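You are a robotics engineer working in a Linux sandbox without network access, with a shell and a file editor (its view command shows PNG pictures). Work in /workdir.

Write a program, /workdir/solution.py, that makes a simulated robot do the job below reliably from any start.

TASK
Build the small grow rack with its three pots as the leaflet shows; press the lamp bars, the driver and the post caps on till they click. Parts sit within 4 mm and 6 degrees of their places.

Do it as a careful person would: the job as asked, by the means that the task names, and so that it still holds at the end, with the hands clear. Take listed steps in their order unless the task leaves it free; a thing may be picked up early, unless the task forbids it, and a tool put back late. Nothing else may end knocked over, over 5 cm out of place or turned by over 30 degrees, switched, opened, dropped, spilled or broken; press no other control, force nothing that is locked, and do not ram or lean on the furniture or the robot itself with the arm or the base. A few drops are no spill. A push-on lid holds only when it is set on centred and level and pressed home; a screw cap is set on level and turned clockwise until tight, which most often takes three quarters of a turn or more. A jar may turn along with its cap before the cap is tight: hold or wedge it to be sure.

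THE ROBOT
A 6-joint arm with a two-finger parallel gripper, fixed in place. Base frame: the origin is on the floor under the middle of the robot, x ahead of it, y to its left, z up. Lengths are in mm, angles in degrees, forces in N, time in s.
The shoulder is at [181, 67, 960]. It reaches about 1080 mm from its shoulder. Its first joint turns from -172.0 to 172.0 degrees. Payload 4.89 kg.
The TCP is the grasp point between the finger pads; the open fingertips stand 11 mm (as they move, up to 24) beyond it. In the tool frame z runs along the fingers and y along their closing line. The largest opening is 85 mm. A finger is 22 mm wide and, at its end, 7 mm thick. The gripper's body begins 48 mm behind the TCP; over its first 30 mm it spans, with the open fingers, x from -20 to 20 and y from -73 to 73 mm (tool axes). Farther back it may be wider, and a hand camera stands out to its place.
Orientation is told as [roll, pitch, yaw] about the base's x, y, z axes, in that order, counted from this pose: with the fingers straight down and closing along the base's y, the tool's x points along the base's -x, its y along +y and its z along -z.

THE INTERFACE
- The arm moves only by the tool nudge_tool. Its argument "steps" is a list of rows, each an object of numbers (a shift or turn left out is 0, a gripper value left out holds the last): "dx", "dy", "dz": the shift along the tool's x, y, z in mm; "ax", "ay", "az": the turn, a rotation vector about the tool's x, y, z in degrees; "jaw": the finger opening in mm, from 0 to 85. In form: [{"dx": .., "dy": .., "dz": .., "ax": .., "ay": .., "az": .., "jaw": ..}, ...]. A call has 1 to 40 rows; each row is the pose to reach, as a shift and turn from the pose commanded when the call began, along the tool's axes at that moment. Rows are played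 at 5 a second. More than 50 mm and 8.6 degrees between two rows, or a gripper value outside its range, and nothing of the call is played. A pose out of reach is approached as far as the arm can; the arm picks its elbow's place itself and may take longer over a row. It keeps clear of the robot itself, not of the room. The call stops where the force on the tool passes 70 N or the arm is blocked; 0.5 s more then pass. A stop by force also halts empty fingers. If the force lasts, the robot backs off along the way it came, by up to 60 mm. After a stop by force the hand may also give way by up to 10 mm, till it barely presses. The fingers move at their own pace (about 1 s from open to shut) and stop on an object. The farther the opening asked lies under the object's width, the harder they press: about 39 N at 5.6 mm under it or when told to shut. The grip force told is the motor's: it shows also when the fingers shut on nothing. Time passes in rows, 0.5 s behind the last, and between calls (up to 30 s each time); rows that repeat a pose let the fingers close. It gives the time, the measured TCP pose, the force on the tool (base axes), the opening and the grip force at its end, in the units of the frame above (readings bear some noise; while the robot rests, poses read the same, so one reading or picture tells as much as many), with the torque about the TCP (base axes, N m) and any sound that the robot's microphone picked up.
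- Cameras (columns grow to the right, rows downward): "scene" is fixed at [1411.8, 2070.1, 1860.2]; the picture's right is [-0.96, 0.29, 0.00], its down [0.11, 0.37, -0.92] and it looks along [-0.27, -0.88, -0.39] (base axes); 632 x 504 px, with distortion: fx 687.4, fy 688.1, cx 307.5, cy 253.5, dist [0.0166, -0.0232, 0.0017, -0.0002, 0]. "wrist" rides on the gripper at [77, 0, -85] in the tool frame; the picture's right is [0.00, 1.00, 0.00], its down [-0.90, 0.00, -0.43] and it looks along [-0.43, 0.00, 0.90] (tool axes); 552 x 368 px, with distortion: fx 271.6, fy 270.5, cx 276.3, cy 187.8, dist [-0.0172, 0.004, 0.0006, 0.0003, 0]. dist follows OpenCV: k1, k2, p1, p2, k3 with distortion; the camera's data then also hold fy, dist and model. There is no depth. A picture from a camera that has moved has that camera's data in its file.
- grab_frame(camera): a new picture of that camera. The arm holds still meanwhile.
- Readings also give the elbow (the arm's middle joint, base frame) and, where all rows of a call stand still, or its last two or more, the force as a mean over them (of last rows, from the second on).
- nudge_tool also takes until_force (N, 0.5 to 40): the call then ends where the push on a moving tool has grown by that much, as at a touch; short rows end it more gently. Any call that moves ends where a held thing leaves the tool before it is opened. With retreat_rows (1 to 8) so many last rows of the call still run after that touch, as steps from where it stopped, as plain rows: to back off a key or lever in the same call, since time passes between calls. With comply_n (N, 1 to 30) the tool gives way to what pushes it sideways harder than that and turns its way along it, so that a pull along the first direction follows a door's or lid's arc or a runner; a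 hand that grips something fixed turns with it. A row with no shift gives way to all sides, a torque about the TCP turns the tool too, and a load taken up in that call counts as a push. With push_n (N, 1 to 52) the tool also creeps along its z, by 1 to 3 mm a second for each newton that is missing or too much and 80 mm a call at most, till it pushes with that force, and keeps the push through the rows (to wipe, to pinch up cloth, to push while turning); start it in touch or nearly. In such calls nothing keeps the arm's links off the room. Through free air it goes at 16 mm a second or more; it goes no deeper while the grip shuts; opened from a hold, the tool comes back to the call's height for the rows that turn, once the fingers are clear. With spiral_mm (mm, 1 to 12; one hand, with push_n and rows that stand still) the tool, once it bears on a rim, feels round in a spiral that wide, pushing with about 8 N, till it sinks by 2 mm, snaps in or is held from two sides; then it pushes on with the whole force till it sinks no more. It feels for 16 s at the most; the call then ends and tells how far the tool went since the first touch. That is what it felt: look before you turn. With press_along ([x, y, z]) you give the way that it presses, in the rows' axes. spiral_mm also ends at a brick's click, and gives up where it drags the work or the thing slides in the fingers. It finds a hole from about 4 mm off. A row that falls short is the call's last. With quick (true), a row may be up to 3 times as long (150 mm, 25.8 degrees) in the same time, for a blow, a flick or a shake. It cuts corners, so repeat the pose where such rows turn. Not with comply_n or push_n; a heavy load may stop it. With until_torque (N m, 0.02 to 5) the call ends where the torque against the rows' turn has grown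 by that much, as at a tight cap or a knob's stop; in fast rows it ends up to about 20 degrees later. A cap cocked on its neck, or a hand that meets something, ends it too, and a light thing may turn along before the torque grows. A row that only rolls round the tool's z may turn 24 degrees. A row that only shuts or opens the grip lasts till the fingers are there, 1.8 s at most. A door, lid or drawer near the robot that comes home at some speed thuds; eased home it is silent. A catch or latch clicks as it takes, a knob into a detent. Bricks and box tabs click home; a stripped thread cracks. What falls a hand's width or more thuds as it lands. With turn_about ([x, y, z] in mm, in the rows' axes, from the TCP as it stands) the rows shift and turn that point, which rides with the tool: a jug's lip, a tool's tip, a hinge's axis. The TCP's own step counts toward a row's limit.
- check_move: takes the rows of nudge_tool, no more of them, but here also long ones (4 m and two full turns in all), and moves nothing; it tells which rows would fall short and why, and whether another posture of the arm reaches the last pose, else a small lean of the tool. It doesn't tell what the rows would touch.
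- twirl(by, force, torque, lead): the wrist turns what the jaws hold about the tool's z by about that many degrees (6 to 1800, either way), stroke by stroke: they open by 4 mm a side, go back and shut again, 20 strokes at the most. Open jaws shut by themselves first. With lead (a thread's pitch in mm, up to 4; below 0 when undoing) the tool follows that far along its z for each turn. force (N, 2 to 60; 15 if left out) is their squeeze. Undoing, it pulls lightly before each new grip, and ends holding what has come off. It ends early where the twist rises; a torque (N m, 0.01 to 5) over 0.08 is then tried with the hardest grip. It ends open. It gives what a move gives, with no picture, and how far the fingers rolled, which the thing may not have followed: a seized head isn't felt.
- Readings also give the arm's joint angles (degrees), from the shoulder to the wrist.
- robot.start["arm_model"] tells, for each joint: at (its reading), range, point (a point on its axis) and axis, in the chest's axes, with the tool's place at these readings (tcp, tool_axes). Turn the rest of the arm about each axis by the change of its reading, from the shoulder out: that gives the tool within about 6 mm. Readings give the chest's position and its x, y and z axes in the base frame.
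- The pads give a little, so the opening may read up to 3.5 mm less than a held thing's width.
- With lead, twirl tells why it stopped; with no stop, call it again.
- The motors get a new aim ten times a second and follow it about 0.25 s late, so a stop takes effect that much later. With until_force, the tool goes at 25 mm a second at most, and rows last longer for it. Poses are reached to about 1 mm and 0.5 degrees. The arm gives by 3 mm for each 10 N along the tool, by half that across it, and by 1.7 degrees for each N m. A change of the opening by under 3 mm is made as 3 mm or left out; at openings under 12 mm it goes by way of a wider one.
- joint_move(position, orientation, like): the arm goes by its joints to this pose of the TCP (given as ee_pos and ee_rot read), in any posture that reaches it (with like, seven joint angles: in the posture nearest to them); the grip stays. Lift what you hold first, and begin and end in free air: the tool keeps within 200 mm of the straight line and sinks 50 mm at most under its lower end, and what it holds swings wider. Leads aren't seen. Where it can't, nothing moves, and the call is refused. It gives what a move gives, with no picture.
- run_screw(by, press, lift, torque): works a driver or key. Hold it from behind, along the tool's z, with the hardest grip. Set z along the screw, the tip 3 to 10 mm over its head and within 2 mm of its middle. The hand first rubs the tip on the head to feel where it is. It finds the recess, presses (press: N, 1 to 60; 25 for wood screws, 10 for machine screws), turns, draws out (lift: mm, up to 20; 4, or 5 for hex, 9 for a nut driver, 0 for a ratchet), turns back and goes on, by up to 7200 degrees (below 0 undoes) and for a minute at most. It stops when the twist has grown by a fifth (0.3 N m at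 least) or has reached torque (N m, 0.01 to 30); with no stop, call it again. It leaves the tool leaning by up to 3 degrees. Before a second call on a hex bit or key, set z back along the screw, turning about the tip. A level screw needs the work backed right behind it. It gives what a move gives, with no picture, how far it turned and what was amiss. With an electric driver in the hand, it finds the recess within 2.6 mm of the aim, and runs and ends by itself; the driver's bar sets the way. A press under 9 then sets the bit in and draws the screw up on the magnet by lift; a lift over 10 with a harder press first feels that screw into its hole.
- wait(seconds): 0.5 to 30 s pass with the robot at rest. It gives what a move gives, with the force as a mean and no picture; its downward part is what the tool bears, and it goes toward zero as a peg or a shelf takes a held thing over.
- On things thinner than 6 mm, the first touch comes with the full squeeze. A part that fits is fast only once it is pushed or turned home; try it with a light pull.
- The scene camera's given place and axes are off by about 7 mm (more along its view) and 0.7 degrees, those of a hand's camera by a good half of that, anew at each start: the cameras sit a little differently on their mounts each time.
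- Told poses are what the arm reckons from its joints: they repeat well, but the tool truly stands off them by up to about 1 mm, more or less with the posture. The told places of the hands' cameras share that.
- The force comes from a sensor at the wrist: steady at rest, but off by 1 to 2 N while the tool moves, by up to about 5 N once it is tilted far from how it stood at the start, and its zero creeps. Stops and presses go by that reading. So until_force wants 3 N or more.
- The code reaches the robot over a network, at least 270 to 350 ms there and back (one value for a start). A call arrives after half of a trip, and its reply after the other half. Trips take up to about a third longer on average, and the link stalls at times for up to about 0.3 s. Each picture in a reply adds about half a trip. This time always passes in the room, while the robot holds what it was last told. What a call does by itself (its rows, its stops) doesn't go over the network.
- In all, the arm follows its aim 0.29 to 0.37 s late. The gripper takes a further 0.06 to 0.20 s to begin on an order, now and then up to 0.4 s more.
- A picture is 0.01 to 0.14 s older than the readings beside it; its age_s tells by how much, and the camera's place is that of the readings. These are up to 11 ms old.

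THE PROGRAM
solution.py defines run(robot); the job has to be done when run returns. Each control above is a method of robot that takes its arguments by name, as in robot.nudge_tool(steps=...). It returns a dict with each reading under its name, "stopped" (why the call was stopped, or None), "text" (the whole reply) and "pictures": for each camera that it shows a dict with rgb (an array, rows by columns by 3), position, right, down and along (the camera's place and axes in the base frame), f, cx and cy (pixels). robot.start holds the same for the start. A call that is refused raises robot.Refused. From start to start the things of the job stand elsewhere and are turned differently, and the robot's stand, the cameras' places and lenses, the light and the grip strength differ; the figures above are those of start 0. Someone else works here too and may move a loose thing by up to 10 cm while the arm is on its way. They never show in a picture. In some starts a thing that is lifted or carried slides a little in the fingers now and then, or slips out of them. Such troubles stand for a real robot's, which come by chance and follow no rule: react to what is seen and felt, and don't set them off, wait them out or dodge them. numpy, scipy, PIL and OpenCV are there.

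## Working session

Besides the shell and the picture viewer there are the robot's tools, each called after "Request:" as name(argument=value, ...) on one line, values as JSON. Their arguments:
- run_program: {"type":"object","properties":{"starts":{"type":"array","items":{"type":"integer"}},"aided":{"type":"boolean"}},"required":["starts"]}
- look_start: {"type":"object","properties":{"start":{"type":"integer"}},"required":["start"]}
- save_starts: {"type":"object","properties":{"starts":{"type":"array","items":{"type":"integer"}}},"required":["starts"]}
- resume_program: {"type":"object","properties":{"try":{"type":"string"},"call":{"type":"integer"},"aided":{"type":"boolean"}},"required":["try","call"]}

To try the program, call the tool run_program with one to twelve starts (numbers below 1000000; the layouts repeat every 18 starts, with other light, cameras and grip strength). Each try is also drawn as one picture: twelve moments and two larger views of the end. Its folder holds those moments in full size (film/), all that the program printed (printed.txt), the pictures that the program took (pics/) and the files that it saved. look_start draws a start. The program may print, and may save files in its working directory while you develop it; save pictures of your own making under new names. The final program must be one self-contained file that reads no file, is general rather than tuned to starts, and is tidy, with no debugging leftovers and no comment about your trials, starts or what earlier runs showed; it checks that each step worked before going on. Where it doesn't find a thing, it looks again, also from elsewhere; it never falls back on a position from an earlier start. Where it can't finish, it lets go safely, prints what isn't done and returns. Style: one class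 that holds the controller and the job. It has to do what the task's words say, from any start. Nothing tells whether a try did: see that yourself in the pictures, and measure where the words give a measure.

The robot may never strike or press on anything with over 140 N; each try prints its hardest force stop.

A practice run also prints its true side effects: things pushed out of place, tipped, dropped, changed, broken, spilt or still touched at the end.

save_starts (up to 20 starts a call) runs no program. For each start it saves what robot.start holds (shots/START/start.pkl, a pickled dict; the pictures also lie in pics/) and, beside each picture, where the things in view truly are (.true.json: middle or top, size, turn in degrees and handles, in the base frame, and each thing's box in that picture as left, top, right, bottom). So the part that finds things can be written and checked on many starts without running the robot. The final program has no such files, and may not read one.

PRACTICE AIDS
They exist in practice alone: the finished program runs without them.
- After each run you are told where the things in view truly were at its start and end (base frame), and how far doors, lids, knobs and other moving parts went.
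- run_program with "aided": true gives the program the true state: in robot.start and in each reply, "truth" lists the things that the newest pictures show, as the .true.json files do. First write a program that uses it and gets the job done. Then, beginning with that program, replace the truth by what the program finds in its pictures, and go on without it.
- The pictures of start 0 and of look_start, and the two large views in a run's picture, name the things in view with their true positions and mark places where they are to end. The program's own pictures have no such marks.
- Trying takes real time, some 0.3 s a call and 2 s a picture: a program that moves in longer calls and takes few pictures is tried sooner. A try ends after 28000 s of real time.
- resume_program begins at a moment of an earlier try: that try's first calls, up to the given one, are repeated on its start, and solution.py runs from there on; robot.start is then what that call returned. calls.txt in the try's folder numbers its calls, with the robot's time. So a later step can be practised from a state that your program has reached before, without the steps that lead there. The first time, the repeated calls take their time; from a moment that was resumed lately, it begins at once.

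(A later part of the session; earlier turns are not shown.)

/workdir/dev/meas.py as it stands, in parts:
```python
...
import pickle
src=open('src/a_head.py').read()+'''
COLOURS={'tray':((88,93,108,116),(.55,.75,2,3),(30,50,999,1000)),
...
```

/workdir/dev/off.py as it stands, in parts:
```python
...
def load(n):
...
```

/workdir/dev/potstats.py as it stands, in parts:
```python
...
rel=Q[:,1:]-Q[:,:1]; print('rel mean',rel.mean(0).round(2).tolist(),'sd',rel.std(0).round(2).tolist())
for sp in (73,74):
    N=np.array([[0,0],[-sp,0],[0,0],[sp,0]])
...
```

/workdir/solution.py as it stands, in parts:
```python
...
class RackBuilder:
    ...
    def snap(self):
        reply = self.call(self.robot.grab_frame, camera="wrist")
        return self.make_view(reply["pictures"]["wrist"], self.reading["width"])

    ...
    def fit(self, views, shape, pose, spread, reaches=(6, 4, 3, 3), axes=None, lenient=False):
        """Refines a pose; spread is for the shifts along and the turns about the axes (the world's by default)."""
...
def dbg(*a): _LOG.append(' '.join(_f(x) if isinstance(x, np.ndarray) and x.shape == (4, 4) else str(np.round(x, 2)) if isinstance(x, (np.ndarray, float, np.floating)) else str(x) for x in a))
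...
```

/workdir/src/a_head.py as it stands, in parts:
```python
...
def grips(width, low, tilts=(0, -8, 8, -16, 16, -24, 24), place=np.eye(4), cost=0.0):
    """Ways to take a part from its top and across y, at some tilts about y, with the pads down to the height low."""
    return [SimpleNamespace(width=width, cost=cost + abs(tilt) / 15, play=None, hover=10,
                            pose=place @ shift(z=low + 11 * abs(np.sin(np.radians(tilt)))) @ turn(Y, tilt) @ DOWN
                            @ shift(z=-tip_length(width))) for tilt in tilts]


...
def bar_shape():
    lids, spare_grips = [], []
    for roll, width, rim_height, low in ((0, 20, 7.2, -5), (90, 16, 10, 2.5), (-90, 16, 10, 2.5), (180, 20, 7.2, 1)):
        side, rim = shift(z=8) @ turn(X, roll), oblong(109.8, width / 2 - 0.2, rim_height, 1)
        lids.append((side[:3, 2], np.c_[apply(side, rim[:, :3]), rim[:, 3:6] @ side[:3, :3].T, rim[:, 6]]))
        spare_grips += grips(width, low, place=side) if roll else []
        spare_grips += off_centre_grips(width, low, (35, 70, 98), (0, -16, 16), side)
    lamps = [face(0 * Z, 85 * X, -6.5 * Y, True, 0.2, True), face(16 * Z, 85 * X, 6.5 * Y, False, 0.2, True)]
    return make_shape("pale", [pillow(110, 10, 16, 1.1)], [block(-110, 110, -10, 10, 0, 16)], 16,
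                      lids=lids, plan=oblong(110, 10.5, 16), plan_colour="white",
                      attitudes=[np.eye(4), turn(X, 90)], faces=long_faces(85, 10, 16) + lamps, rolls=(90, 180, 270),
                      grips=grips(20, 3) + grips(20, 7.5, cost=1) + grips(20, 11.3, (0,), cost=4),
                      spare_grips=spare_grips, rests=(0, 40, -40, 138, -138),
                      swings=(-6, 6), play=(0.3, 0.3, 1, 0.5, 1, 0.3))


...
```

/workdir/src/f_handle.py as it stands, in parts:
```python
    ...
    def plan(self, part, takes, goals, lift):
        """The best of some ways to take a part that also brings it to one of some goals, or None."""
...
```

```bash
cd /workdir; awk '/^===== bar/{f=1} f' runs/062_start178/log.txt | grep -v " pic$" | awk '/^TROUBLE/{t++} t<4' | grep -v "^candidates" | cut -c1-200 | awk '/^  #/ && !/stopped|until/ && !/ g [1-9][0-9]/ {next} {print}' | sed 's/^parts.*collar[^f]*frame/parts ... frame/' | head -70
```

```text
===== bar [-0.1 35.9 164.1|0.0 0.1 0.1]
ORIENT [0.9 -130.1 7.5|0.0 0.0 0.0] 0.97 0.19 1.0 [1.0 -124.5 21.9|85.4 0.3 0.1] 0.72 0.66 0.62 [1.1 -130.2 23.6|-179.4 0.3 0.1] 0.97 -0.84 0.81 [1.0 -140.4 23.2|-94.6 0.3 0.1] 0.72 0.66 0.62
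INSPECT bar [0.9 -130.1 7.5|0.0 0.0 0.0]
PLAN 1.55 [-0.0 0.0 26.9|180.0 0.0 180.0] [0.9 -130.1 7.5|0.0 0.0 0.0] [-0.1 35.9 164.1|0.0 0.1 0.1] 36 36
HOVER bar [0.9 -130.1 7.5|0.0 0.0 0.0] [0.2 -129.6 7.6|0.0 0.0 -0.0] 0.97
  #397 t993.6 n6 {'until_force': 6} [1.1 -130.0 34.1|-0.1 -0.1 0.1] w 36.4 g 0.1 F [ 0.3 -0.6  0.1]
  #398 t995.6 n2  [1.2 -130.0 34.1|-0.1 -0.1 0.1] w 20.0 g 40.9 F [ 0.3 -0.4  0.5]
  #399 t997.4 n4  [1.3 -130.2 53.7|-0.1 -0.1 0.1] w 20.0 g 40.7 F [ 0.1 -0.8 -1.4]
GRIP bar [ 0.04  0.17 -0.6 ] [0.05 0.26 0.25] [0.97 0.93 0.86 0.86 0.84 0.84 0.85]
  #401 t999.9 n18  [1.0 -154.3 89.5|-0.1 -0.1 0.1] w 0.0 g 29.6 F [ 0.  -1.4  0.3] stopped in row 5: the held thing left the tool; the commanded pose is now the measured one
TROUBLE stopped in row 5: the held thing left the tool
  #402 t1001.7 n4  [1.0 -154.3 89.6|-0.1 -0.1 0.1] w 0.0 g 29.5 F [-0.2 -1.5  0. ]
parts base [-0.2 -0.3 -0.0|0.0 0.0 0.1] tray [-0.4 0.3 23.2|0.0 0.0 -179.9] kale pot [-72.5 -0.2 27.7|-0.0 0.0 89.9] shiso pot [-1.5 1.1 27.9|-0.0 -0.0 -0.3] radish pot [71.4 1.2 28.0|-0.0 -0.0 -0.3] 
===== bar [-0.1 35.9 164.1|0.0 0.1 0.1]
ORIENT [1.2 -155.7 8.0|0.0 0.0 1.8] 0.96 0.19 0.99 [0.9 -150.1 22.8|85.5 0.3 1.8] 0.71 0.5 0.59 [1.3 -155.8 24.6|-179.3 0.3 1.8] 0.95 -0.78 0.78 [1.4 -166.0 24.1|-94.5 0.3 1.8] 0.71 0.5 0.59
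INSPECT bar [1.2 -155.7 8.0|0.0 0.0 1.8]
ORIENT [1.1 -185.0 7.5|0.0 0.0 -0.0] 0.97 0.24 1.01 [1.2 -177.6 13.6|74.7 0.1 0.0] 0.8 0.61 0.76 [1.2 -185.1 23.7|-179.6 0.2 0.0] 0.97 -0.79 0.82 [1.2 -193.0 17.8|-105.3 0.1 0.0] 0.8 0.03 0.67
INSPECT bar [1.1 -185.0 7.5|0.0 0.0 -0.0]
TROUBLE the bar can't be taken
parts base [-0.2 -0.3 -0.0|0.0 0.0 0.1] tray [-0.4 0.3 23.2|0.0 0.0 -179.9] kale pot [-72.5 -0.2 27.7|-0.0 0.0 89.9] shiso pot [-1.5 1.1 27.9|-0.0 -0.0 -0.3] radish pot [71.4 1.2 28.0|-0.0 -0.0 -0.3] 
===== bar [-0.1 35.9 164.1|0.0 0.1 0.1]
ORIENT [1.4 -155.5 7.7|0.0 0.0 1.8] 0.96 0.19 0.99 [1.1 -149.8 22.2|85.4 0.4 1.8] 0.72 0.48 0.59 [1.4 -155.6 24.1|-179.4 0.3 1.8] 0.96 -0.77 0.8 [1.6 -165.7 23.5|-94.6 0.4 1.8] 0.72 0.48 0.59
INSPECT bar [1.4 -155.5 7.7|0.0 0.0 1.8]
ORIENT [1.1 -185.2 7.9|0.0 0.0 -0.0] 0.96 0.24 1.0 [1.2 -177.7 14.4|75.2 -0.3 -0.1] 0.77 0.6 0.76 [1.1 -185.3 24.3|-179.3 0.1 0.0] 0.96 -0.79 0.8 [1.2 -193.2 18.5|-104.8 -0.3 -0.1] 0.77 0.02 0.67
INSPECT bar [1.1 -185.2 7.9|0.0 0.0 -0.0]
  #457 t1143.1 n2  [-24.6 -163.5 112.5|0.0 25.6 139.9] w 0.0 g 33.1 F [ 0.  -0.8  0.8]
  #458 t1148.9 n24  [-127.0 -185.6 70.8|-0.0 0.0 -0.2] w 0.0 g 33.2 F [ 0.2 -0.1 -0.3]
  #459 t1153.1 n16 {'until_force': 6} [-126.8 -186.0 40.7|-0.0 0.0 -0.2] w 0.0 g 33.1 F [-0.1 -0.1  0.3]
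  #460 t1158.5 n22 {'until_force': 6} [-84.1 -185.3 40.8|-0.0 0.0 -0.2] w 0.0 g 31.6 F [-0.3 -0.1 -0.3]
  #461 t1160.5 n5  [-88.3 -185.5 71.0|-0.0 0.0 -0.2] w 0.0 g 32.5 F [ 0.  -0.1 -0.8]
  #462 t1162.9 n7  [6.6 -205.5 145.2|-0.1 -4.2 35.0] w 0.0 g 33.2 F [-0.5 -0.6 -0.5]
ORIENT [36.7 -185.4 7.5|0.0 0.0 -0.5] 0.97 0.22 1.0 [36.7 -177.9 13.4|75.2 0.2 -0.5] 0.78 0.61 0.74 [36.8 -185.5 23.7|-179.6 0.2 -0.4] 0.97 -0.78 0.81 [36.6 -193.3 17.5|-104.8 0.2 -0.5] 0.78 0.04 0.65
INSPECT bar [36.7 -185.4 7.5|0.0 0.0 -0.5]
PLAN 9.84 [-0.0 0.0 35.2|180.0 0.0 180.0] [36.7 -185.4 7.5|-0.0 -0.0 179.5] [-0.1 35.9 164.1|0.0 0.1 0.1] 26 36
HOVER bar [36.7 -185.4 7.5|-0.0 -0.0 179.5] [37.0 -185.8 7.6|-0.0 -0.0 179.5] 0.95
  #472 t1184.5 n4 {'until_force': 6} [36.9 -185.4 42.8|-0.1 -0.0 179.5] w 26.5 g 0.0 F [-0.6 -0.2  0. ]
  #473 t1186.3 n2  [36.9 -185.4 42.9|-0.2 -0.0 179.5] w 20.0 g 40.9 F [-0.7 -0.1  0.2]
  #474 t1188.1 n4  [36.8 -185.4 62.6|-0.2 -0.0 179.5] w 20.0 g 40.9 F [ 0.1 -0.1 -1.6]
GRIP bar [-0.01  0.16 -0.65] [ 0.05 -0.08  0.17] [0.96 0.92 0.85 0.83 0.86 0.85 0.86]
  #476 t1191.7 n40  [36.4 -196.2 219.3|0.1 -0.0 177.6] w 0.0 g 29.7 F [-0.4 -0.6 -0.2] heard: thud stopped in row 9: the held thing left the tool; the commanded pose is now the measured one
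TROUBLE stopped in row 9: the held thing left the tool
  #477 t1193.5 n4  [36.3 -196.2 219.3|0.2 -0.0 177.5] w 0.0 g 29.7 F [-0.2  0.1 -0.4] heard: thud
parts base [-0.2 -0.3 -0.0|0.0 0.0 0.1] tray [-0.4 0.3 23.2|0.0 0.0 -179.9] kale pot [-72.5 -0.2 27.7|-0.0 0.0 89.9] shiso pot [-1.5 1.1 27.9|-0.0 -0.0 -0.3] radish pot [71.4 1.2 28.0|-0.0 -0.0 -0.3] 
===== bar [-0.1 35.9 164.1|0.0 0.1 0.1]
```

```bash
cd /workdir; cat > tmp/p62.txt <<'E'
178 616 -304 667 -253 617 -304 566 -355
179 652 -339 703 -288 651 -339 600 -390
180 792 -337 842 -285 791 -337 741 -389
181 686 -234 737 -183 686 -234 635 -285
182 615 -377 666 -326 615 -377 565 -428
183 686 -233 736 -182 686 -232 634 -284
184 756 -375 806 -324 756 -374 704 -424
185 685 -232 734 -181 684 -232 633 -282
186 580 -340 631 -289 579 -339 528 -391
187 687 -375 738 -323 688 -375 637 -426
188 687 -304 738 -253 687 -304 635 -355
189 792 -340 842 -289 791 -339 740 -390
E
sed -i 's/for sp in (73,74)/for sp in (72,)/' dev/potstats.py; python3 dev/potstats.py tmp/p62.txt; python3 -c "
import numpy as np; np.set_printoptions(suppress=True,precision=1); print(np.load('tmp/potq.npy')[:,:3].T)"; for s in 180 182 185; do sed -n '/^===== tray/,/^===== kale/p' runs/062_start$s/log.txt | grep "^INSPECT\|^PLAN\|^HOVER\|^GRIP\|^DOWN\|^BASE\|^CHECK" | cut -c1-150; done
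```

```text
mean [[-0.08, 0.22], [-71.97, -0.25], [-0.14, -0.19], [72.1, -0.19]] sd [[0.89, 0.92], [1.12, 1.4], [0.88, 1.32], [0.78, 1.47]]
rel mean [[-71.89, -0.47], [-0.06, -0.41], [72.18, -0.41]] sd [[0.53, 0.53], [0.54, 0.67], [0.61, 0.93]]
72 to base [2.1 2.4 2.5 3.2 3.5] to tray [1.4 1.4 1.4 1.9 2.2]
[[178.  179.  180.  181.  182.  183.  184.  185.  186.  187.  188.  189. ]
 [ -0.5  -1.2  -1.6   0.5   1.8  -0.2   0.7  -0.2   0.4  -0.5  -0.7   0.5]
 [  0.6   0.8  -1.6   0.6   1.5  -0.1  -0.2  -1.5   0.6   1.    0.8   0.5]]
INSPECT tray [472.9 -28.7 -3.3|1.1 2.1 10.1]
PLAN 1.25 [-0.0 -41.0 30.1|180.0 0.0 180.0] [472.9 -28.7 -3.3|1.1 2.1 10.1] [0.0 0.0 24.0|0.0 0.0 180.0] 18.5 18.5
HOVER tray [472.9 -28.7 -3.3|1.1 2.1 10.1] [471.7 -27.9 -2.9|1.1 2.2 9.7] 0.92
GRIP tray [ 0.42 -0.49 -4.73] [ 4.42  1.06 -0.01] [0.77 0.73 0.88 0.88 0.61 0.31 0.3 ]
GRIP tray [ 0.39 -0.4  -5.09] [4.44 0.89 0.03] [0.9  0.95 0.5  0.87 0.29 0.31 0.3 ]
DOWN tray [-0.7 -0.3 7.4|-0.1 -0.1 -0.0]
GRIP tray [ 0.37 -0.4  -5.13] [ 4.67  0.79 -0.03] [0.88 0.94 0.54 0.87 0.32 0.33 0.3  0.66 0.71]
DOWN tray [-0.6 -0.5 8.9|0.2 -0.6 0.1]
GRIP tray [ 0.36 -0.38 -5.2 ] [ 4.81  0.75 -0.1 ] [0.87 0.94 0.83 0.86 0.23 0.33 0.3  0.76 0.72]
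DOWN tray [-0.5 -2.2 6.9|-0.0 0.0 0.1]
GRIP tray [ 0.11  0.29 -1.16] [2.42 0.61 0.  ] [0.89 0.86 0.24 0.76 0.3  0.31 0.3  0.77 0.72]
DOWN tray [-0.2 1.6 1.0|0.1 0.4 -0.0]
BASE [-0.2 -0.1 -0.0|0.0 0.0 -0.1] 0.98
CHECK tray [0.0 0.0 24.0|0.0 0.0 180.0] [-1.5 -1.9 23.2|0.0 0.0 179.8] 0.9 [-1.4 -1.8 22.6|0.4 0.6 179.7] 0.92
INSPECT tray [461.8 -18.1 -4.2|2.3 -1.3 103.7]
PLAN 0.95 [-0.0 -41.0 30.1|180.0 0.0 180.0] [461.8 -18.1 -4.2|2.3 -1.3 103.7] [0.0 0.0 24.0|0.0 0.0 180.0] 18.5 18.5
HOVER tray [461.8 -18.1 -4.2|2.3 -1.3 103.7] [461.7 -19.6 -3.7|2.4 -1.3 103.8] 0.89
GRIP tray [-0.13 -0.12  0.4 ] [-0.22 -0.74 -0.17] [0.92 0.88 0.26 0.27 0.8  0.23 0.23]
GRIP tray [ 0.06 -0.04  0.1 ] [-0.82  0.32 -0.04] [0.99 0.94 0.36 0.34 0.79 0.23 0.22]
DOWN tray [-0.2 -0.7 -2.0|0.2 0.0 0.1]
BASE [-0.2 -0.1 -0.0|0.0 0.0 -0.0] 0.96
CHECK tray [0.0 0.0 24.0|0.0 0.0 180.0] [0.9 0.5 22.6|0.0 -0.1 -179.8] 0.89 [0.9 0.6 22.3|0.7 -0.5 -179.7] 0.92
INSPECT tray [466.8 -22.9 -3.4|2.6 -1.4 114.3]
PLAN 1.01 [-0.0 -41.0 30.1|180.0 0.0 180.0] [466.8 -22.9 -3.4|2.6 -1.4 114.3] [0.0 0.0 24.0|0.0 0.0 180.0] 18.5 18.5
HOVER tray [466.8 -22.9 -3.4|2.6 -1.4 114.3] [466.8 -23.2 -3.6|2.5 -1.4 114.4] 0.93
GRIP tray [-0.15 -0.08  0.26] [ 1.13 -0.88  0.01] [0.92 0.88 0.26 0.81 0.75 0.22 0.23]
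GRIP tray [-0.06  0.12 -0.43] [ 0.49 -0.34  0.07] [1.   0.96 0.73 0.51 0.78 0.24 0.23]
DOWN tray [-0.1 0.3 0.3|0.0 0.1 -0.0]
BASE [-0.1 -0.2 -0.0|-0.0 0.0 -0.1] 0.95
CHECK tray [0.0 0.0 24.0|0.0 0.0 180.0] [-0.5 -1.9 23.3|-0.0 0.0 -179.9] 0.92 [-0.4 -1.6 22.5|-0.5 0.4 -180.0] 0.94
```

```bash
cd /workdir; for d in runs/06[012]_start*; do awk -v d=${d##*start} '/^INSPECT/{n=$2} /^PLAN/{if($2>5.0) printf "%s:%s:%s:%s ", d,n,$2,substr($5,1,4)}' $d/log.txt; done; echo; grep -h "^GRIP" runs/06[012]*/log.txt | sed 's/ pot//; s/[][]/ /g' | awk '{s=sqrt($3*$3+$5*$5); if (s>2.5) printf "%s:%.0f ", $2, s} END{print ""}'; grep -h "^cpu" runs/06[012]*/log.txt | awk '{printf "%d ",$2}'
```

```text
154:frame:5.09:27.8 155:bar:5.26:35.2 158:cap:12.27:-12. 158:bar:6.55:35.2 158:cap:9.52:26.3 158:cap:9.79:26.3 159:cap:9.46:26.3 161:bar:5.29:35.2 162:frame:5.38:39.4 162:frame:6.66:28.2 164:bar:6.75:8.0| 167:bar:6.65:8.0| 168:bar:6.44:8.0| 169:cap:9.88:26.3 171:frame:6.39:28.2 172:frame:5.14:27.8 173:bar:5.24:35.2 176:bar:5.17:26.9 176:cap:7.11:-9.9 176:cap:12.81:-9.8 176:cap:10.09:29.7 176:cap:9.56:26.3 177:cap:9.6:26.3 178:bar:9.84:35.2 179:bar:5.27:35.2 180:frame:5.38:39.4 180:frame:6.41:28.2 182:bar:6.77:8.0| 185:bar:6.49:8.0| 186:bar:6.43:8.0| 187:cap:9.69:26.3 189:frame:6.44:28.2 
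frame:4 post:17 post:17 post:17 frame:5 tray:8 shiso:3 shiso:3 shiso:3 radish:4 radish:4 tray:3 kale:4 kale:3 kale:3 kale:3 post:4 kale:3 kale:3 kale:3 post:15 post:15 tray:5 tray:5 tray:5 tray:5 shiso:3 radish:11 radish:11 kale:3 kale:3 kale:3 kale:3 tray:4 shiso:3 
67 73 68 74 137 70 66 136 73 94 131 102 61 91 123 65 104 59 96 140 61 62 225 93 177 73 84 73 97 104 74 107 145 83 117 117 
```

```bash
cd /workdir; python3 - <<'E'
p='src/a_head.py'
s=open(p).read()
old='''                      grips=grips(20, 3) + grips(20, 7.5, cost=1) + grips(20, 11.3, (0,), cost=4),
'''
new='''                      grips=(grips(20, 3) + grips(20, 7.5, cost=1) + grips(20, 9.5, (0,), cost=2.5)
                             + grips(20, 11.3, (0,), cost=4)),
'''
assert old in s
open(p,'w').write(s.replace(old,new))
E
dev/build.sh final; awk 'length>120' solution.py; grep -n "dbg\|open(\|pickle\|truth" solution.py; python3 - <<'E'
import ast,re,collections
src=open('/workdir/solution.py').read(); t=ast.parse(src)
words=collections.Counter(re.findall(r'\w+',src))
names={n.name for n in ast.walk(t) if isinstance(n,(ast.FunctionDef,ast.ClassDef))}|{n.id for n in ast.walk(t) if isinstance(n,ast.Name)}|{n.attr for n in ast.walk(t) if isinstance(n,ast.Attribute) and isinstance(n.ctx,ast.Store)}|{a.asname or a.name for n in ast.walk(t) if isinstance(n,(ast.Import,ast.ImportFrom)) for a in n.names}
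import builtins
print('once only:',[n for n in names if words[n]<2 and not hasattr(builtins,n)])
for f in ast.walk(t):
    if isinstance(f,ast.FunctionDef):
        loads={n.id for n in ast.walk(f) if isinstance(n,ast.Name) and isinstance(n.ctx,ast.Load)}
        st={n.id for n in ast.walk(f) if isinstance(n,ast.Name) and isinstance(n.ctx,ast.Store)}|{a.arg for a in f.args.args}
        u=st-loads-{'_'}
        if u: print(f.name,u)
print([n.name for n in t.body if isinstance(n,ast.ClassDef)])
E
grep -n "^ *#" solution.py | grep -v -- "-----"
```

```text
once only: ['run']
pick {'pose'}
['RackBuilder']
371:# Where to try a part that doesn't go in (x, y), and how much higher than expected it may then sit.
377:# Soft limits (none, full, full, none) of hue, saturation and value, once the mat has MAT_COLOUR.
399:# Where to look (x, y, heading of the look) for parts that the first survey has missed.
403:# The area that a post may fall into, and the looks at it that later pictures are compared with.
409:# What stands fast round the rack: bench, mat, post holder, the two rests of the lamp bars, wall shelf.
414:# Where parts may stand as long as they haven't been seen.
```

```bash
cd /workdir && grep -n "pose, met" -B8 -A14 src/f_handle.py && cat dev/build.sh
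```

```text
6-
7-    def inspect(self, part):
8-        """Finds a loose part anew in close pictures."""
9-        shape, middle = part.shape, apply(part.pose, part.shape.middle)
10-        views = self.look_round(shape, part.pose)
11-        if not self.stands(shape, part.pose):
12-            views += self.look_at(middle, 140 + 0.3 * shape.size, 110, 0)
13-        self.forget(part)
14:        (pose, met), *_ = self.candidates(views, shape, 8, [part.pose], middle)
15-        if met < shape.sure * self.strictness:
16-            self.phantoms.append((shape, middle))
17-            raise self.Failed(f"the {part.name} isn't where it was seen")
18-        self.parts.append(part)
19-        part.pose = pose if self.stands(shape, pose) else self.orient(views, shape, pose)
20-        if angle(part.pose[:3, 2], Z) > 60:
21-            side = heading(part.pose[:3, 1] if abs(part.pose[2, 1]) < 0.5 else part.pose[:3, 2])
22-            views += self.look_round(shape, part.pose, side + np.arange(0, 360, 90 if shape.area else 180), 45)
23-            part.pose = self.orient(views, shape, part.pose)
24-        dbg('INSPECT', part.name, part.pose)
25-
26-    def refine(self, views, shape, pose):
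27-        """Fits a loose part's pose closely; one that stands on level ground is taken to stand level."""
28:        pose, met = self.fit(views, shape, pose, (3, 3, 3, 5, 5, 4), (6, 4, 3, 3))
29-        level = self.set_down(shape, shift(*pose[:3, 3]) @ turn(Z, heading(pose[:3, 0])))
30-        if angle(pose[:3, 2], Z) < 8 and abs(level[2, 3] - pose[2, 3]) < 5:
31-            level, level_met = self.fit(views, shape, level, (2, 2, 0.3, 0.05, 0.05, 2), (4, 3, 3))
32-            if level_met > met - 0.06:
33-                return level, level_met
34:        return pose, met
35-
36-    def orient(self, views, shape, pose):
37-        """Of the like-looking ways that a part may lie, the one that its outline, height and patterns agree with."""
38-        def likelihood(option):
39-            fitted, met = option
40-            upset = 0 if fitted[2, 2] > -0.7 or shape.area else 1 if shape is SHAPES["post"] else 0.04
41-            return met - self.afloat(shape, fitted) + 0.15 * self.pattern_match(views, shape, fitted) - upset
42-
43-        options = [self.refine(views, shape, pose)]
44-        options += [self.refine(views, shape, self.rolled(shape, options[0][0], roll)) for roll in shape.rolls]
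45:        dbg('ORIENT', *[x for pose, met in options for x in (pose, met, self.pattern_match(views, shape, pose), likelihood((pose, met)))])
46-        return max(options, key=likelihood)[0]
47-
48-    def pattern_match(self, views, shape, pose):
49-        """How well the faces that should be plain or patterned are so, from -1 to 1. Glare may hide a pattern."""
50-        total, weights = 0.0, 0.5
51-        for view in views:
52-            for side in shape.faces:
53-                points = apply(pose, side.points)
54-                facing = np.cos(np.radians(angle(pose[:3, :3] @ side.normal, view.pose[:3, 3] - points.mean((0, 1)))))
55-                pixels = self.project(view, points)
56-                seen = self.sample(view.free, pixels).min(0) > 0.9
57-                dull = seen & (self.sample(view.raw.min(2), pixels).mean(0) < 240)
58-                if facing > 0.35 and (seen if side.dots else dull).mean() > 0.4:
59-                    rgb = self.sample(view.rgb, pixels)[:, seen if side.dots else dull]
--
74-        view = self.snap()
75-        down, pads = -view.tool[2, :3] * [1, 0, 1], shift(z=tip_length(part.width) - 6)
76-        slips = [shift(*down * slide) for slide in shape.slides]
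77-        slips += [pads @ turn(Y, swing) @ inverse(pads) for swing in shape.swings if bumped]
78-        axes, options = view.tool @ turn(Y, heading(part.taken[[2, 0], 2] + (1e-3, 0))), []
79-        guesses = [(0, 1, part.taken), (0.04, 1, part.grip)] + [(0.12, 2, slip @ part.taken) for slip in slips]
80-        for doubt, looseness, guess in guesses:
81-            spread = np.array(part.plan.grip.play or shape.play) * looseness
82:            pose, met = self.fit([view], shape, view.tool @ guess, spread, (5, 3, 3), axes, True)
83-            options.append((met - doubt, inverse(view.tool) @ pose))
84-        part.grip = max([(0.25, part.grip), *options], key=itemgetter(0))[1]
85-        dbg('GRIP', part.name, part.grip[:3, 3] - part.taken[:3, 3], rotation_vector(part.grip @ inverse(part.taken)), np.array([o[0] for o in options]))
86-
87-    def check_hold(self):
88-        if self.reading["width"] < self.held.width - max(1.5, 0.2 * self.held.width):
89-            raise self.Failed(f"the {self.held.name} has slipped out")
90-
91-    # ---------------------------------------------------------------- choosing a grip
92-
93-    def strain(self, pose, grip, obstacles, lift, bearable=np.inf):
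94-        """The cost of taking or leaving something with the tool at a pose, and the opening to do it with."""
95-        best, margin = (np.inf, None), 0.5 - 8 * (1 - self.strictness)
96-        awkward = angle(pose[:3, 2], -Z) / 15 + abs(heading(pose[:3, 0]) % 360 - 270) / 200
--
200-    def pick(self, part, plan):
201-        """Takes a part and lifts it. A grip that doesn't get hold of it stays noted as a snag."""
202-        dbg('PLAN', plan.total, plan.grip.pose, plan.start, plan.end, plan.opening, plan.release)
203-        target = plan.start @ plan.grip.pose
204-        self.snags.append(target)
205-        self.set_jaw(plan.opening)
206-        self.travel(target @ shift(z=-plan.grip.hover))
207-        if not self.stands(part.shape, part.pose):
208:            pose, met = self.fit([self.snap()], part.shape, plan.start, (2, 2, 0.3, 0.1, 0.1, 1), (8, 4, 3))
209:            dbg('HOVER', part.name, plan.start, pose, met)
210-            if met < 0.4 * part.shape.sure:
211-                raise self.Failed(f"the {part.name} has been moved")
212-        if all(self.feel(target[:3, 3] - self.aim[:3, 3], 6, step) for step in (4, 2)):
213-            raise self.Failed(f"the fingers met something on their way to the {part.name}")
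214-        self.set_jaw(0)
215-        if abs(self.reading["width"] - plan.grip.width) > min(4, 0.6 * plan.grip.width):
216-            raise self.Failed(f"the fingers missed the {part.name}")
217-        self.snags.pop()
218-        nominal = inverse(plan.grip.pose)
219-        offset = apply(inverse(self.tool), target[:3, 3]) * [1, 0, 1]
220-        part.grip = part.taken = shift(*offset) @ nominal
221-        self.held, part.width, part.plan = part, self.reading["width"], plan
222-        self.move(shift(z=self.lift(part.shape)) @ self.aim, step=8)
223-        self.review_grip()
#!/bin/bash
# dev/build.sh [final|jobfile]
cd /workdir
if [ "$1" = final ]; then cat src/[a-z]_*.py | grep -v '^ *dbg(' > solution.py
else cat src/[a-z]_*.py dev/tail.py ${1:-dev/job.py} > solution.py; fi
python3 -c "import solution"
```

```bash
cd /workdir && python3 - <<'E'
p='src/f_handle.py'
s=open(p).read()
s=s.replace("pose, met = self.fit([self.snap()], part.shape, plan.start,","_, met = self.fit([self.snap()], part.shape, plan.start,").replace("dbg('HOVER', part.name, plan.start, pose, met)","dbg('HOVER', part.name, plan.start, met)")
open(p,'w').write(s)
E
dev/build.sh final && wc solution.py && grep -nE "dbg|open\(|pickle|truth|^import|^from|^class|^def " solution.py; cp solution.py final_063.py
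```

```text
 1786 12296 99072 solution.py
7:from contextlib import suppress
8:from functools import lru_cache
9:from itertools import islice, product
10:from operator import itemgetter
11:from types import SimpleNamespace
13:import cv2
14:import numpy as np
15:from scipy.fft import fft2, ifft2
16:from scipy.ndimage import gaussian_filter, map_coordinates, maximum_filter
17:from scipy.spatial.transform import Rotation
22:def shift(x=0.0, y=0.0, z=0.0):
28:def turn(axis, degrees=1.0):
34:def inverse(pose):
38:def apply(pose, points):
42:def carry(pose, balls):
47:def rotation_vector(pose):
51:def cross(a, b):
55:def heading(vector):
59:def angle(a, b):
63:def ramp(value, low, high):
67:def box(x0, x1, y0, y1, z0, z1):
71:def rounded(half_x, half_y, radius, z):
79:def pillow(half_x, half_y, height, radius):
86:def lathe(*profile):
91:def edge(start, end, count, sign=0):
99:def circle(x, y, z, radius, sign=0, count=12):
105:def tip_length(opening):
110:def finger_solids(opening):
122:def block(x0, x1, y0, y1, z0, z1, radius=0.0, pose=np.eye(4)):
128:def disc(radius, z0, z1, x=0.0, y=0.0):
132:def skin(blocks):
147:def hand_balls(opening):
161:def oblong(half_x, half_y, z, sign=0, share=1.0, pitch=4):
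169:def stack(blocks):
173:def grips(width, low, tilts=(0, -8, 8, -16, 16, -24, 24), place=np.eye(4), cost=0.0):
180:def off_centre_grips(width, low, offsets, tilts=(0, -8, 8, -16, 16, -24, 24), place=np.eye(4)):
186:def slanting_grips(width, height, bites, slants=(35, 45, 55), place=np.eye(4), cost=0.0):
194:def attitudes(tilts, span=1, step=1):
199:def face(middle, along, across, marked=False, contrast=0.15, dots=False):
207:def long_faces(half_x, half_y, height):
213:def make_shape(colour, solids, blocks, height, edges=(), turns=2, **more):
240:def tray_shape():
249:def pot_shape(colour):
260:def post_shape():
275:def collar_shape():
285:def frame_shape():
308:def bar_shape():
325:def driver_shape():
336:def cap_shape():
351:def base_shape():
419:def step(name, carrier, place, entry, clicks=False):
441:class RackBuilder:
1785:def run(robot):
```

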